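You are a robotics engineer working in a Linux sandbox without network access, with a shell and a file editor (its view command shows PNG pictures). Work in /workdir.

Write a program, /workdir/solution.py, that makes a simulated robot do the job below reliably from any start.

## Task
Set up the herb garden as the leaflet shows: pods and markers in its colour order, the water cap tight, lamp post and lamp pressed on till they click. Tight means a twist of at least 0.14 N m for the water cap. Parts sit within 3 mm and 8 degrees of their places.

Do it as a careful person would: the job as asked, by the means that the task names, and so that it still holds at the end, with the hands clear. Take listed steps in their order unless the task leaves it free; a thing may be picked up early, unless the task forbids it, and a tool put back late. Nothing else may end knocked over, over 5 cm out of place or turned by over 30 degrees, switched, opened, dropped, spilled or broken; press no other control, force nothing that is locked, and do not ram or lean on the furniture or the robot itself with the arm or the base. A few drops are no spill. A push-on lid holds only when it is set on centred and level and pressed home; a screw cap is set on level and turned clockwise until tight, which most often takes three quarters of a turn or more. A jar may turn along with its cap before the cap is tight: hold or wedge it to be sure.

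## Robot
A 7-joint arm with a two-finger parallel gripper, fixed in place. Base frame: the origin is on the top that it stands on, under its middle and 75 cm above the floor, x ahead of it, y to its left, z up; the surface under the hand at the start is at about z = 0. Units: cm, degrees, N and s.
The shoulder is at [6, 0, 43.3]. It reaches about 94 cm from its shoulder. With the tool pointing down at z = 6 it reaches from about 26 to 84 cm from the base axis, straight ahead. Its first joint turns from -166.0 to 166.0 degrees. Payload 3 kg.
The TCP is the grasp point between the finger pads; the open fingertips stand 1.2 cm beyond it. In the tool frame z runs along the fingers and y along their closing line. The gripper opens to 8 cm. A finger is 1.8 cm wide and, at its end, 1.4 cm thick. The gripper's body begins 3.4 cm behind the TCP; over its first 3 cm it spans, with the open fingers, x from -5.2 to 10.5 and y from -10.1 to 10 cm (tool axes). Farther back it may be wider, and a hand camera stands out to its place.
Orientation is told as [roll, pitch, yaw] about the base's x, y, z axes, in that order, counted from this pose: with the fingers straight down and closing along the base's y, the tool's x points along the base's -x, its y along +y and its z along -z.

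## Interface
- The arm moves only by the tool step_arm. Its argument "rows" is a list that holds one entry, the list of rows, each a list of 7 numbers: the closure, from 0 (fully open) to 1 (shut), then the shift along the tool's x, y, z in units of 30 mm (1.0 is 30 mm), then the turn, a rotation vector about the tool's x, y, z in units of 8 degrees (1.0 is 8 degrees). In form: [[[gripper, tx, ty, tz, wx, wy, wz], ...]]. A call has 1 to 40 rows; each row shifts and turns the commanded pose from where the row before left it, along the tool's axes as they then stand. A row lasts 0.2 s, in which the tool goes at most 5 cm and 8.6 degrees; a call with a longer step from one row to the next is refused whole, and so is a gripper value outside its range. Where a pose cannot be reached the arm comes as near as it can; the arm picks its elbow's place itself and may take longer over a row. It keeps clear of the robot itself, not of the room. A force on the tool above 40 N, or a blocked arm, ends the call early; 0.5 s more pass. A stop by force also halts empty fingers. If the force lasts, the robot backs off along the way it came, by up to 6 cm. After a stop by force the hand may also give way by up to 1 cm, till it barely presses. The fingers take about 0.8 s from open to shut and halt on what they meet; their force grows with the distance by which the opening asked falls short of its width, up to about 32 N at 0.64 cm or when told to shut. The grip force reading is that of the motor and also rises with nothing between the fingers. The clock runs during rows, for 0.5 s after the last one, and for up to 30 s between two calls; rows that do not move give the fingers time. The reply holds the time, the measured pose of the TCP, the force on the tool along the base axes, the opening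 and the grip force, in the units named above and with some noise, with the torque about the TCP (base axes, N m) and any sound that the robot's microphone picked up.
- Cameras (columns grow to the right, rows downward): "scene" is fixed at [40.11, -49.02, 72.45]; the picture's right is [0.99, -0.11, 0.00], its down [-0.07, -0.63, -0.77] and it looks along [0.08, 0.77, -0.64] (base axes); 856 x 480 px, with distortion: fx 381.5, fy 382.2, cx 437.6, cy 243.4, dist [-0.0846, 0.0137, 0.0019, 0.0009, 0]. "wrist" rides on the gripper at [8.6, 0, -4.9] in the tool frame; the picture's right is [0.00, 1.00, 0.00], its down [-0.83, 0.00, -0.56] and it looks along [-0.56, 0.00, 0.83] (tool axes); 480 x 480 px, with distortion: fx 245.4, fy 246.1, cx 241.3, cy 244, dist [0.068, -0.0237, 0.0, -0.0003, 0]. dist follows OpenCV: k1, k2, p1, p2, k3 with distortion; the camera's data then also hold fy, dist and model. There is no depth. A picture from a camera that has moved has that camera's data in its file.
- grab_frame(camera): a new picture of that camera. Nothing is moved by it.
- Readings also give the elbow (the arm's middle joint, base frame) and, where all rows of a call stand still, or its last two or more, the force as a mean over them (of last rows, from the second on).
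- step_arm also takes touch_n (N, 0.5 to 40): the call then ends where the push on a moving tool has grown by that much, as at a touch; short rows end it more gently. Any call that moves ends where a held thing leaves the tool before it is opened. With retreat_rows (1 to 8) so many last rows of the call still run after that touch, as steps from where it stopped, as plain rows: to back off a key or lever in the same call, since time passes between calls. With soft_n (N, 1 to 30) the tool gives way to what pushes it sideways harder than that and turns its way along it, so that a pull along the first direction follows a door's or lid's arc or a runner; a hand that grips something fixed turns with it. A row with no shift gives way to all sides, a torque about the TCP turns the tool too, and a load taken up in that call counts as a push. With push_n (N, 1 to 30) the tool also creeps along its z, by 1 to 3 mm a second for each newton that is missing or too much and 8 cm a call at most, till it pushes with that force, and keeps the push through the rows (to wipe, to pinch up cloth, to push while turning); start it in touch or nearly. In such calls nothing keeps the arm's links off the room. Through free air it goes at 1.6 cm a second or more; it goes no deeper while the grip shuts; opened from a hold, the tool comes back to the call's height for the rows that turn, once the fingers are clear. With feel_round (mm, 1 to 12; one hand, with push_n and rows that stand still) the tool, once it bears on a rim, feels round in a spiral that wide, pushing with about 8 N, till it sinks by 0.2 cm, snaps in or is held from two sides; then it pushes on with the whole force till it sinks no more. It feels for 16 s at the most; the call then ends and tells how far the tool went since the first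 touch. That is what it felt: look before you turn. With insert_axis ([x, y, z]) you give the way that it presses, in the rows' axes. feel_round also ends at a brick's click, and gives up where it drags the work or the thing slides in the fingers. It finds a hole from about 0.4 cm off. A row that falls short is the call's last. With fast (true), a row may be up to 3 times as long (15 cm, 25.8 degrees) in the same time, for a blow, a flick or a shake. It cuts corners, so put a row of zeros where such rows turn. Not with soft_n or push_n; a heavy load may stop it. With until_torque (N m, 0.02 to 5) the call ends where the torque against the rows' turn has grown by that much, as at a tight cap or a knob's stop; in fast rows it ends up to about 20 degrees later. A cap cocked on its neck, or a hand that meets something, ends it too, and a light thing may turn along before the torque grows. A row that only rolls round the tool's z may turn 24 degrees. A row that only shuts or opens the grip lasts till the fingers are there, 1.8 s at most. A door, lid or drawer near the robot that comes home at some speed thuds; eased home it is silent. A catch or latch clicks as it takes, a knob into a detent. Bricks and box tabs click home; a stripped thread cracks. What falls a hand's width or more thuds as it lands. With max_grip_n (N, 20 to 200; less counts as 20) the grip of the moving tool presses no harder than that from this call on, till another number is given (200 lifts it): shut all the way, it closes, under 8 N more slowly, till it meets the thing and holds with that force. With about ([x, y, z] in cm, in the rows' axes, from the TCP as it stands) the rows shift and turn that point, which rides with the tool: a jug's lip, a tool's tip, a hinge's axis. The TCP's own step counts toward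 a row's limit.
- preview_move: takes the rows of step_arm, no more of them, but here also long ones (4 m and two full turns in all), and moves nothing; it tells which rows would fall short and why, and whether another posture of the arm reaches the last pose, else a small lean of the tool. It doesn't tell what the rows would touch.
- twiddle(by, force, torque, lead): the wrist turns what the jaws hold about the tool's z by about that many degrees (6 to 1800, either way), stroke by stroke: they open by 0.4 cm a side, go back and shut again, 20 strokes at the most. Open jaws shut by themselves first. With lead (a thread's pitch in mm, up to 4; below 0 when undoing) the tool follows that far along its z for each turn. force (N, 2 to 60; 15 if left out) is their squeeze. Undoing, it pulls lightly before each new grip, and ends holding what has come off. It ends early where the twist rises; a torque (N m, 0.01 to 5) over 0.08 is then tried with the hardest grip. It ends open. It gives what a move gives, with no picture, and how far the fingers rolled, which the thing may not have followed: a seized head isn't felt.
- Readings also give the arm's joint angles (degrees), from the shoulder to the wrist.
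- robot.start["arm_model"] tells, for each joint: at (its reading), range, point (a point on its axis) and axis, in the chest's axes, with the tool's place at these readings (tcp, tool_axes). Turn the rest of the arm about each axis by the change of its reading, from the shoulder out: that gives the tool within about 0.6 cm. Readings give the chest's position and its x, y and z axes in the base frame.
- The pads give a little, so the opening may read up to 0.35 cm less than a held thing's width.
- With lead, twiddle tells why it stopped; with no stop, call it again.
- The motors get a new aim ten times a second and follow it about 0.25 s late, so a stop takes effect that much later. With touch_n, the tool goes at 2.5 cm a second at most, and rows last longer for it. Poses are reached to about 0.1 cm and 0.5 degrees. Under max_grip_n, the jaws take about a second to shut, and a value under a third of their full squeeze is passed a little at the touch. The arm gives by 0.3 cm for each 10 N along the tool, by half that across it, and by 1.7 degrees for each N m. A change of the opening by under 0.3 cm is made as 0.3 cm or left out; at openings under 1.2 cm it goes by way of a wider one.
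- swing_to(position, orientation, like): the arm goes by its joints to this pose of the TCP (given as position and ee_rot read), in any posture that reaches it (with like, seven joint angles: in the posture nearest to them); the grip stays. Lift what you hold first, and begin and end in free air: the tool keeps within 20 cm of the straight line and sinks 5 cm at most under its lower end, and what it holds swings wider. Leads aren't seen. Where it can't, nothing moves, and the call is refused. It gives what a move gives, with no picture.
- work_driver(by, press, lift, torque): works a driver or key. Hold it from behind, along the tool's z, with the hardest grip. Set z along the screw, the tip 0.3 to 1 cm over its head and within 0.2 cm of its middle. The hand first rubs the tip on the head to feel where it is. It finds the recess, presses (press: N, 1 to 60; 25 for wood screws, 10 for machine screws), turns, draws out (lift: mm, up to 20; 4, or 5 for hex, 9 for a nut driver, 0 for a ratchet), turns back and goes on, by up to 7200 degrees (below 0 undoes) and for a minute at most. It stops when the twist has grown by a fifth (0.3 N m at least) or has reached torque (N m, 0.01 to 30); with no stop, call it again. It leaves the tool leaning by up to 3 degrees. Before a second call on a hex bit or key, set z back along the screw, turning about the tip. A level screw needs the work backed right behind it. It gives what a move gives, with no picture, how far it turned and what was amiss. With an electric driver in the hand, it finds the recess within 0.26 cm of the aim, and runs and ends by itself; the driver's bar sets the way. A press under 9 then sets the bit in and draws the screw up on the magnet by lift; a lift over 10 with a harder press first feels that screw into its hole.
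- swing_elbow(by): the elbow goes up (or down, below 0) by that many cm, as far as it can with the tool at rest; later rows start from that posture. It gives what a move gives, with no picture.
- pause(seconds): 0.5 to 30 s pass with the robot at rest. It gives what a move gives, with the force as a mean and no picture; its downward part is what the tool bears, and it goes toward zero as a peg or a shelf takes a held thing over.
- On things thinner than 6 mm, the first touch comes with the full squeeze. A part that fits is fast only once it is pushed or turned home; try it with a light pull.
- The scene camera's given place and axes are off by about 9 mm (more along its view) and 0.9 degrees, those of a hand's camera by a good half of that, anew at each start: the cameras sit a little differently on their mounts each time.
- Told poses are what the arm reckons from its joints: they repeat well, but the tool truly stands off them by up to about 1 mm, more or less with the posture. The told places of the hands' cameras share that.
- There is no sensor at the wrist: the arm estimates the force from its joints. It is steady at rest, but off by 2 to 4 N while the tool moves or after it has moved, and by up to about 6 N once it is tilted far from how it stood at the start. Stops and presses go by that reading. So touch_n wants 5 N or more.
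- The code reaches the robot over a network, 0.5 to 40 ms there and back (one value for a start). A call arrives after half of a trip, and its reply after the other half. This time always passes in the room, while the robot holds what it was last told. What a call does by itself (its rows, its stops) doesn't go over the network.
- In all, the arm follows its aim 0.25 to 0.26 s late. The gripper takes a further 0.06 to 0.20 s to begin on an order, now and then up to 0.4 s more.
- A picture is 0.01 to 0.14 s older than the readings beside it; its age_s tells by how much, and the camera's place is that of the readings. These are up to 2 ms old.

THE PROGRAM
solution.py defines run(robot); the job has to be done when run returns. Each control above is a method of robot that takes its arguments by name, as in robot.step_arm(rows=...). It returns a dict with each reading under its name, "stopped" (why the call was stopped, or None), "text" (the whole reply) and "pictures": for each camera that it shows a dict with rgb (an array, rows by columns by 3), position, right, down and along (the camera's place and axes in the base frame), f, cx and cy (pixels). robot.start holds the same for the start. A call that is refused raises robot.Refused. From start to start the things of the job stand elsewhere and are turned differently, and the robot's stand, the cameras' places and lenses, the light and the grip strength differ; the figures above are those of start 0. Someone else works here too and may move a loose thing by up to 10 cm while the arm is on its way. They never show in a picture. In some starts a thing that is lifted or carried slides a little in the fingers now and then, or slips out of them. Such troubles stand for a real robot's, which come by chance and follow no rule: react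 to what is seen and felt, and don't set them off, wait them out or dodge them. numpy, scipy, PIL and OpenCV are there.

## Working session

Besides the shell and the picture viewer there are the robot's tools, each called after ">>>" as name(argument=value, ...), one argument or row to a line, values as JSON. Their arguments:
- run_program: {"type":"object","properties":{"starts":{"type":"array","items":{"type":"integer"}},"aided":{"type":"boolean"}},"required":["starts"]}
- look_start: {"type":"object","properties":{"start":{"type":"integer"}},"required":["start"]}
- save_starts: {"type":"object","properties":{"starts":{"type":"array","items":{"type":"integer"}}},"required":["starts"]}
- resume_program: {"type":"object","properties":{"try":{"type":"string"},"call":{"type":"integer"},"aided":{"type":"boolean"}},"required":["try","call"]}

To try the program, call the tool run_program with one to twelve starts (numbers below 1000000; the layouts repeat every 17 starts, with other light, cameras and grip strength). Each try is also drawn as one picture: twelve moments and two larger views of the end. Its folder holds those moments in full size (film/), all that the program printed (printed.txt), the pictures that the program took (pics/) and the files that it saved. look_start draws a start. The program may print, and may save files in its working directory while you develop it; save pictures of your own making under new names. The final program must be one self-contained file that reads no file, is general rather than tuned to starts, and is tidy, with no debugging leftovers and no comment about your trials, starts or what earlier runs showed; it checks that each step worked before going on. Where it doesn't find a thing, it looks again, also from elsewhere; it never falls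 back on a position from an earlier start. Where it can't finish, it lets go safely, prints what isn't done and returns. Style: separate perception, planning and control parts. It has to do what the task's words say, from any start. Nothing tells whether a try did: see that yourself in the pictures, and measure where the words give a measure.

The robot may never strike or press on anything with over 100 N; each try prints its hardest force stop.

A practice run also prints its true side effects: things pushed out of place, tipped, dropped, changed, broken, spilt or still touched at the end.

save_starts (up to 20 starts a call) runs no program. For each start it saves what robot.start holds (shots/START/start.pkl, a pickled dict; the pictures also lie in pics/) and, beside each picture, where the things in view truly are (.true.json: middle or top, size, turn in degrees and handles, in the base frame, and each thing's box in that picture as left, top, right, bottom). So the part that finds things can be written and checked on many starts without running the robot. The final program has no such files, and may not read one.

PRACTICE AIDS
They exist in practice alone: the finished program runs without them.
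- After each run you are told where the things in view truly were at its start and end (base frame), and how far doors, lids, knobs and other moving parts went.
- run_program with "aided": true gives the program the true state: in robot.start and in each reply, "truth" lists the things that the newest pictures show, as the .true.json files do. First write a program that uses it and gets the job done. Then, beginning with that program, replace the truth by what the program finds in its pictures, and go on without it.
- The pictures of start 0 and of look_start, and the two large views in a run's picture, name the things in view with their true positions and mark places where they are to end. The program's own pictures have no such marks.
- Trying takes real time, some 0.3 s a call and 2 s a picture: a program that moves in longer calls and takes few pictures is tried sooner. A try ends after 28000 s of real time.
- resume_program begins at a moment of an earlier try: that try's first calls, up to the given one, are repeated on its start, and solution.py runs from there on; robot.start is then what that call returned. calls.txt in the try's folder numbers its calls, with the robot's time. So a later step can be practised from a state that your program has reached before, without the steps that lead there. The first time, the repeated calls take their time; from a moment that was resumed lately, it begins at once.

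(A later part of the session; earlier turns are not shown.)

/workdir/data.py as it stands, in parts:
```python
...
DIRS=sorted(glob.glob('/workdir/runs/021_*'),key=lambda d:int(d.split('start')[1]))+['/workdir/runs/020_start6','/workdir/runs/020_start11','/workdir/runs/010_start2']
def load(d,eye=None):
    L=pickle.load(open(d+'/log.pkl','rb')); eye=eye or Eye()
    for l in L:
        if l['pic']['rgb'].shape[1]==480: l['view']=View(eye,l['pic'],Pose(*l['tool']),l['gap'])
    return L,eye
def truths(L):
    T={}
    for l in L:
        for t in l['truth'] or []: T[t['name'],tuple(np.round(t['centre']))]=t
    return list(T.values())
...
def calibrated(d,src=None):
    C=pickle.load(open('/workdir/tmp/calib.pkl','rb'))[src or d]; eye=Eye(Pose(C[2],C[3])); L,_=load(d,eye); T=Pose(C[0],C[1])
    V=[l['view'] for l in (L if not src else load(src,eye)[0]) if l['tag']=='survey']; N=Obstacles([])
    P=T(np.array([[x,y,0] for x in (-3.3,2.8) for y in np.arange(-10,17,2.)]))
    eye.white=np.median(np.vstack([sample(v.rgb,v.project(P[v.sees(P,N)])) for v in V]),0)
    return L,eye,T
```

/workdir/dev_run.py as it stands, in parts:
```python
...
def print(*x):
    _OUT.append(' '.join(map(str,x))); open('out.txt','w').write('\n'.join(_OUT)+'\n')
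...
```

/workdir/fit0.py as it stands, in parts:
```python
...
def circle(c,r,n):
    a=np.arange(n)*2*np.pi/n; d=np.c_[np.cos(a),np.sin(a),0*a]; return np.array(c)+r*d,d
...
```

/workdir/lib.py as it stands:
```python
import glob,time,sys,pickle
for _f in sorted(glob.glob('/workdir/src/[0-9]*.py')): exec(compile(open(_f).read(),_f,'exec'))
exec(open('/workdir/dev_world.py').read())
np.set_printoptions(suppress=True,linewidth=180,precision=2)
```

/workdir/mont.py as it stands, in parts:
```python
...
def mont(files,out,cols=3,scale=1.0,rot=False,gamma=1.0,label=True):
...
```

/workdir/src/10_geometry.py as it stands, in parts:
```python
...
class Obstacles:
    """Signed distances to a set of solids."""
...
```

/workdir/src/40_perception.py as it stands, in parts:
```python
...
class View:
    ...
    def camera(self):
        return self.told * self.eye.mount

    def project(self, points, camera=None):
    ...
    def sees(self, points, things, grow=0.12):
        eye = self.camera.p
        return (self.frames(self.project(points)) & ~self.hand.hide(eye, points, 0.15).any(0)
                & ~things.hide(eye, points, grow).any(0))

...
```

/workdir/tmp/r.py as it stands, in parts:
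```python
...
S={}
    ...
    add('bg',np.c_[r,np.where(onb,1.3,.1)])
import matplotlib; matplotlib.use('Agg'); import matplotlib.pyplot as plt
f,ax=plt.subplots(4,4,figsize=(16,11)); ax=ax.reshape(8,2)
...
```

View /workdir/tmp/m.png

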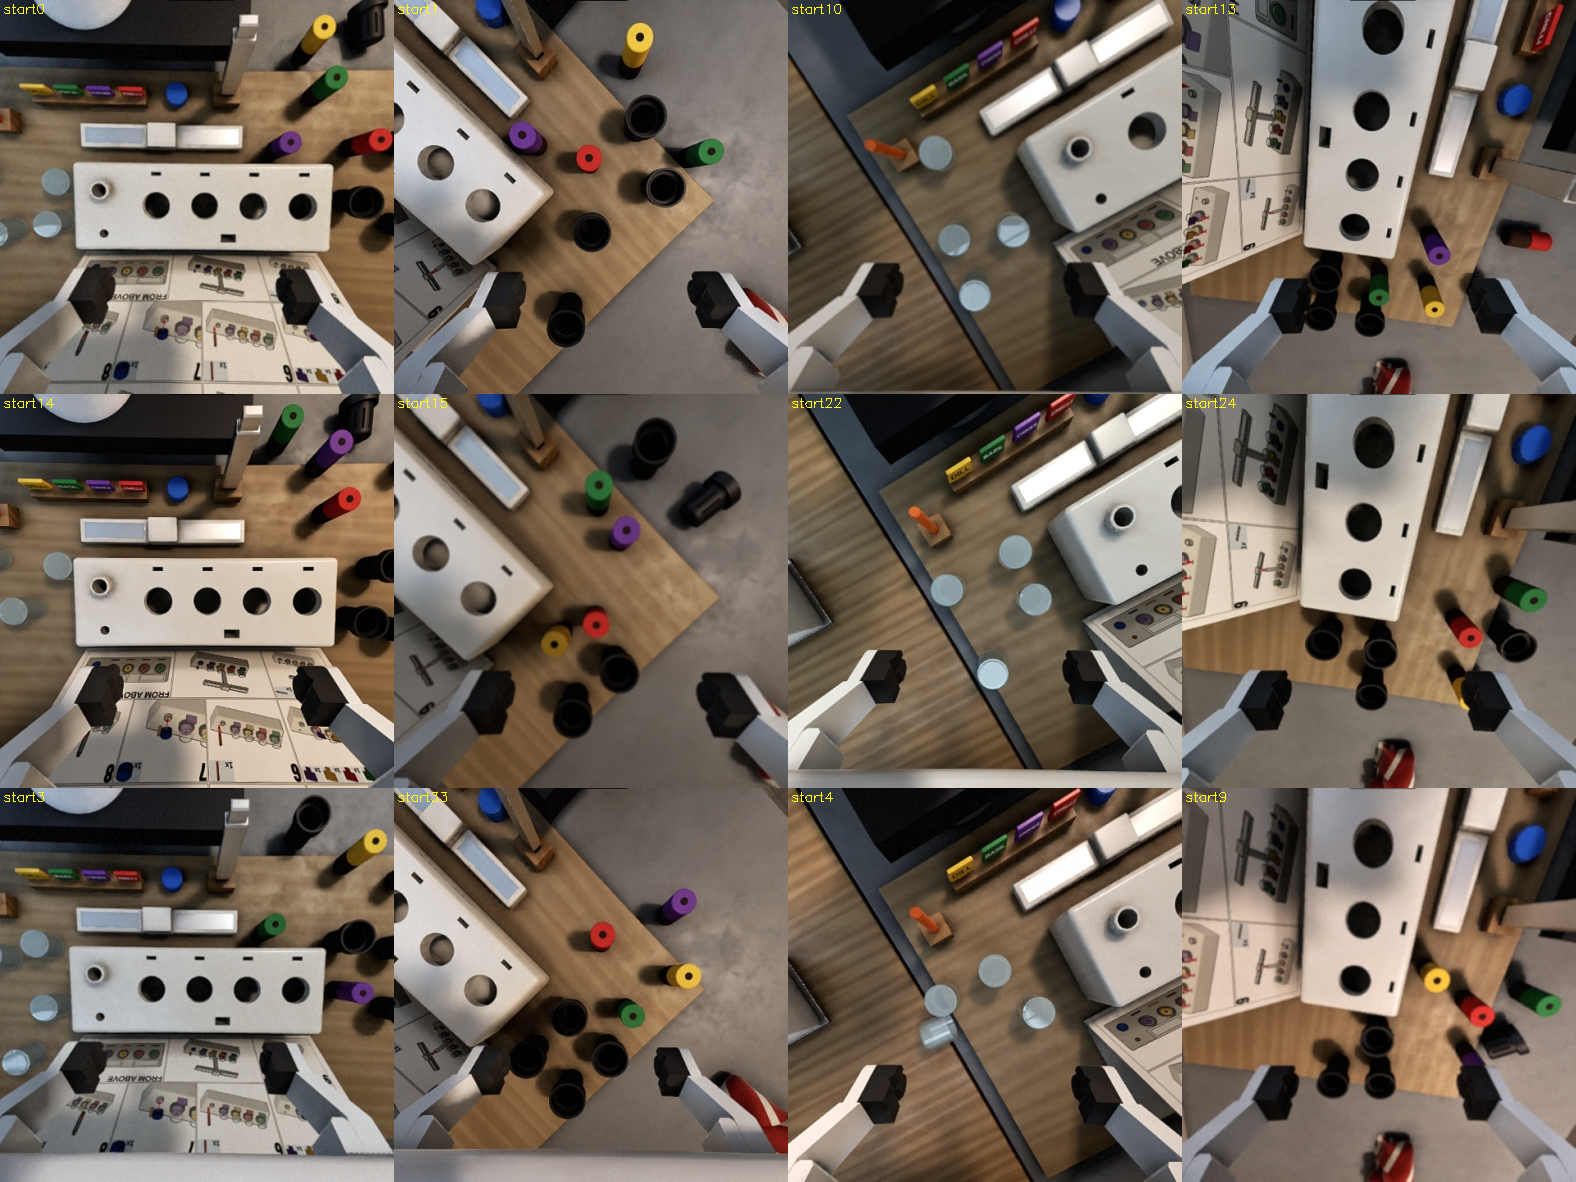

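```bash
cd /workdir; python3 - <<'E'
s=open('tmp/r.py').read()
s=s[:s.index('import matplotlib')]+'''
pickle.dump({k:np.vstack(v) for k,v in S.items()},open('tmp/col.pkl','wb'))
ims=[]
for n in [('bg',),('pot',),('pod',),('dome',),('marker',),('gauge','cap'),('post',),('lamp',)]:
    c=np.vstack([x for k in n for x in S[k]]).astype(np.float32); c=c[np.random.permutation(len(c))[:9000]]; h=cv2.cvtColor(c[None],cv2.COLOR_RGB2HSV)[0]
    H=(h[:,0]+30)%360
    for xs,W,lab in ((H*1.25,450,[(30+30*k)*1.25 for k in range(11)]),(h[:,2]*300,330,[30*k for k in range(11)])):
        im=np.full((215,W,3),215,np.uint8)
        for k,u in enumerate(lab): cv2.line(im,(int(u),0),(int(u),200),(170,170,170),1); cv2.putText(im,str(30*k if W==450 else k/10),(int(u)-8,212),0,.33,(0,0,0),1)
        for k in range(6): cv2.line(im,(0,40*k),(W,40*k),(170,170,170),1)
        for x,s_,col in zip(xs,h[:,1],c): cv2.circle(im,(int(x),int(200-200*s_)),1,[int(min(v,1)*255) for v in col[::-1]],-1)
        cv2.putText(im,n[0],(W-70,14),0,.5,(0,0,0),1); ims.append(im)
cv2.imwrite('tmp/m.png',np.vstack([np.hstack(ims[i:i+4]) for i in range(0,16,4)]))
'''
open('tmp/r.py','w').write(s)
E
timeout 300 python3 -c "exec(open('tmp/r.py').read())"
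```

```text
(no output)
```

View /workdir/tmp/m.png

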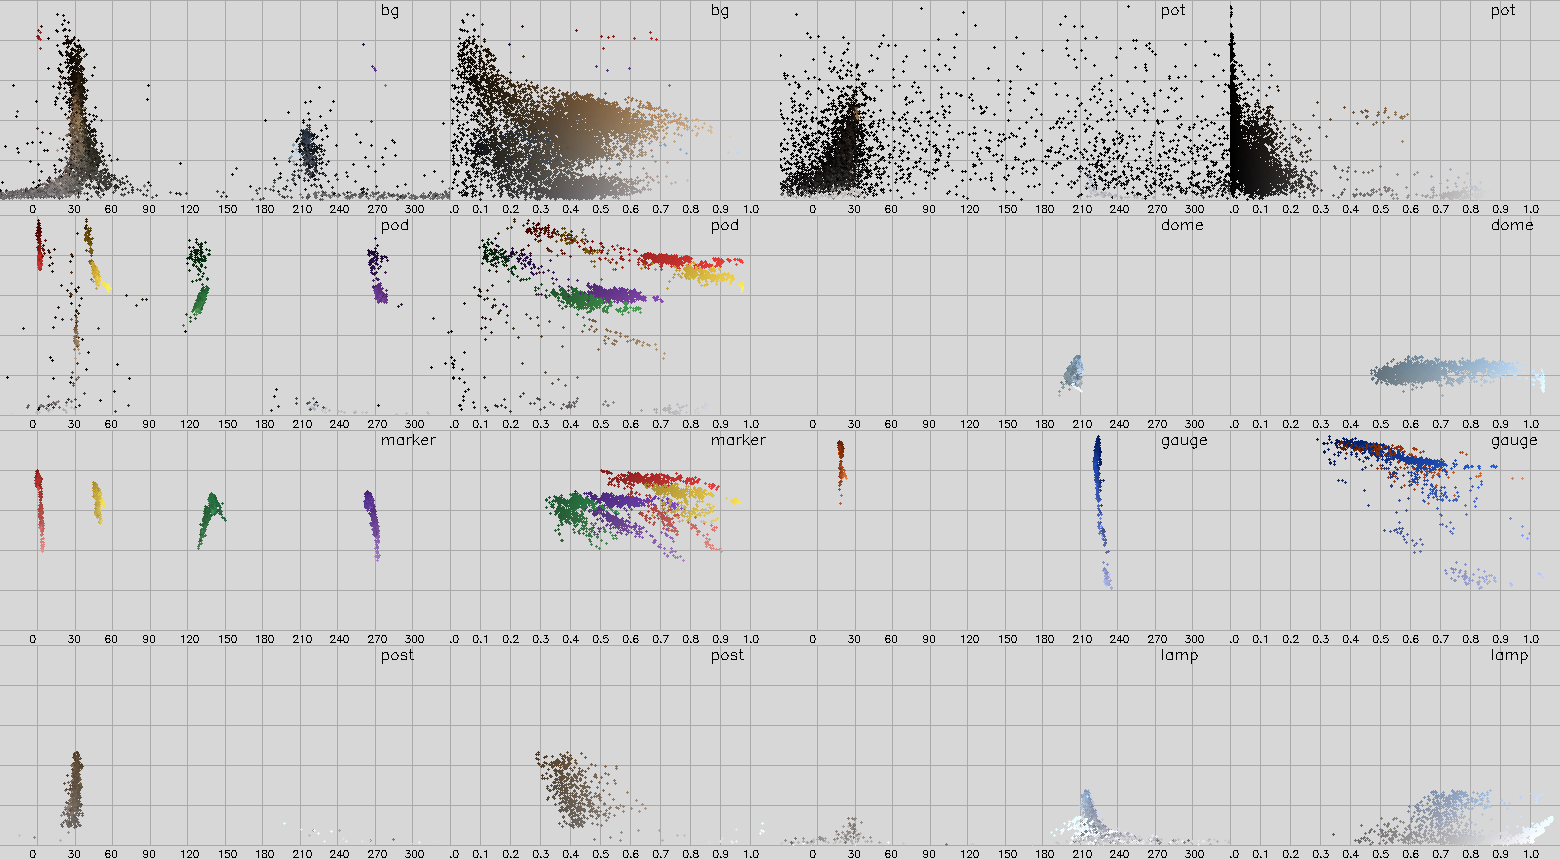

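```bash
cd /workdir; cat > tmp/r.py <<'E'
exec(open('data.py').read())
ims=[]
for d in [d for d in DIRS if d.split('start')[1] in ('4','14','6')]:
    L,eye,T=calibrated(d)
    t=[t for t in truths(L) if t['name']=='pod dome' and t['tilt']>45][0]; print(t)
    n=0
    for l in L[::-1]:
        v=l['view']; c=np.array(t['centre'],float)
        if v.sees(c[None],Obstacles([]))[0] and n<4:
            n+=1; u=v.project(c); r=4.6*245/np.linalg.norm(c-v.camera.p); z=130/r
            M=np.array([[z,0,130-z*u[0]],[0,z,130-z*u[1]]]); im=cv2.warpAffine(l['pic']['rgb'][...,::-1].copy(),M,(260,260),flags=cv2.INTER_CUBIC)
            for a,col in ((X,(0,0,255)),(Y,(0,255,0))):
                e=(v.project(c+a)-u)*z; cv2.line(im,(25,25),tuple((25+e*.7).astype(int)),col,1)
            ims.append(im)
    while len(ims)%4: ims.append(ims[-1]*0)
L=pickle.load(open('runs/015_start2/log.pkl','rb'))
for i in (0,1,2,4,18,19): ims.append(cv2.resize(L[i]['pic']['rgb'][100:400,90:390,::-1],(260,260)))
L=pickle.load(open('runs/019_start2/log.pkl','rb'))
for i in (10,11,13,15,17,20): ims.append(cv2.resize(L[i]['pic']['rgb'][0:400,40:440,::-1],(260,260),interpolation=cv2.INTER_AREA))
mont(ims,'tmp/m.png',6)
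E
timeout 300 python3 -c "exec(open('tmp/r.py').read())"
```

```text
{'name': 'pod dome', 'centre': [35.4, -20.2, 2.2], 'size': [4.4, 4.4, 4.4], 'yaw': -6.0, 'tilt': 90, 'foot_top_z': [-0.8, 5.2]}
{'name': 'pod dome', 'centre': [42.6, -25.0, 2.2], 'size': [4.4, 4.4, 4.4], 'yaw': 3.0, 'tilt': 90, 'foot_top_z': [-0.9, 5.3]}
{'name': 'pod dome', 'centre': [26.6, -20.2, 2.2], 'size': [4.4, 4.4, 4.4], 'yaw': -1.0, 'tilt': 90, 'foot_top_z': [-0.2, 4.6]}
```

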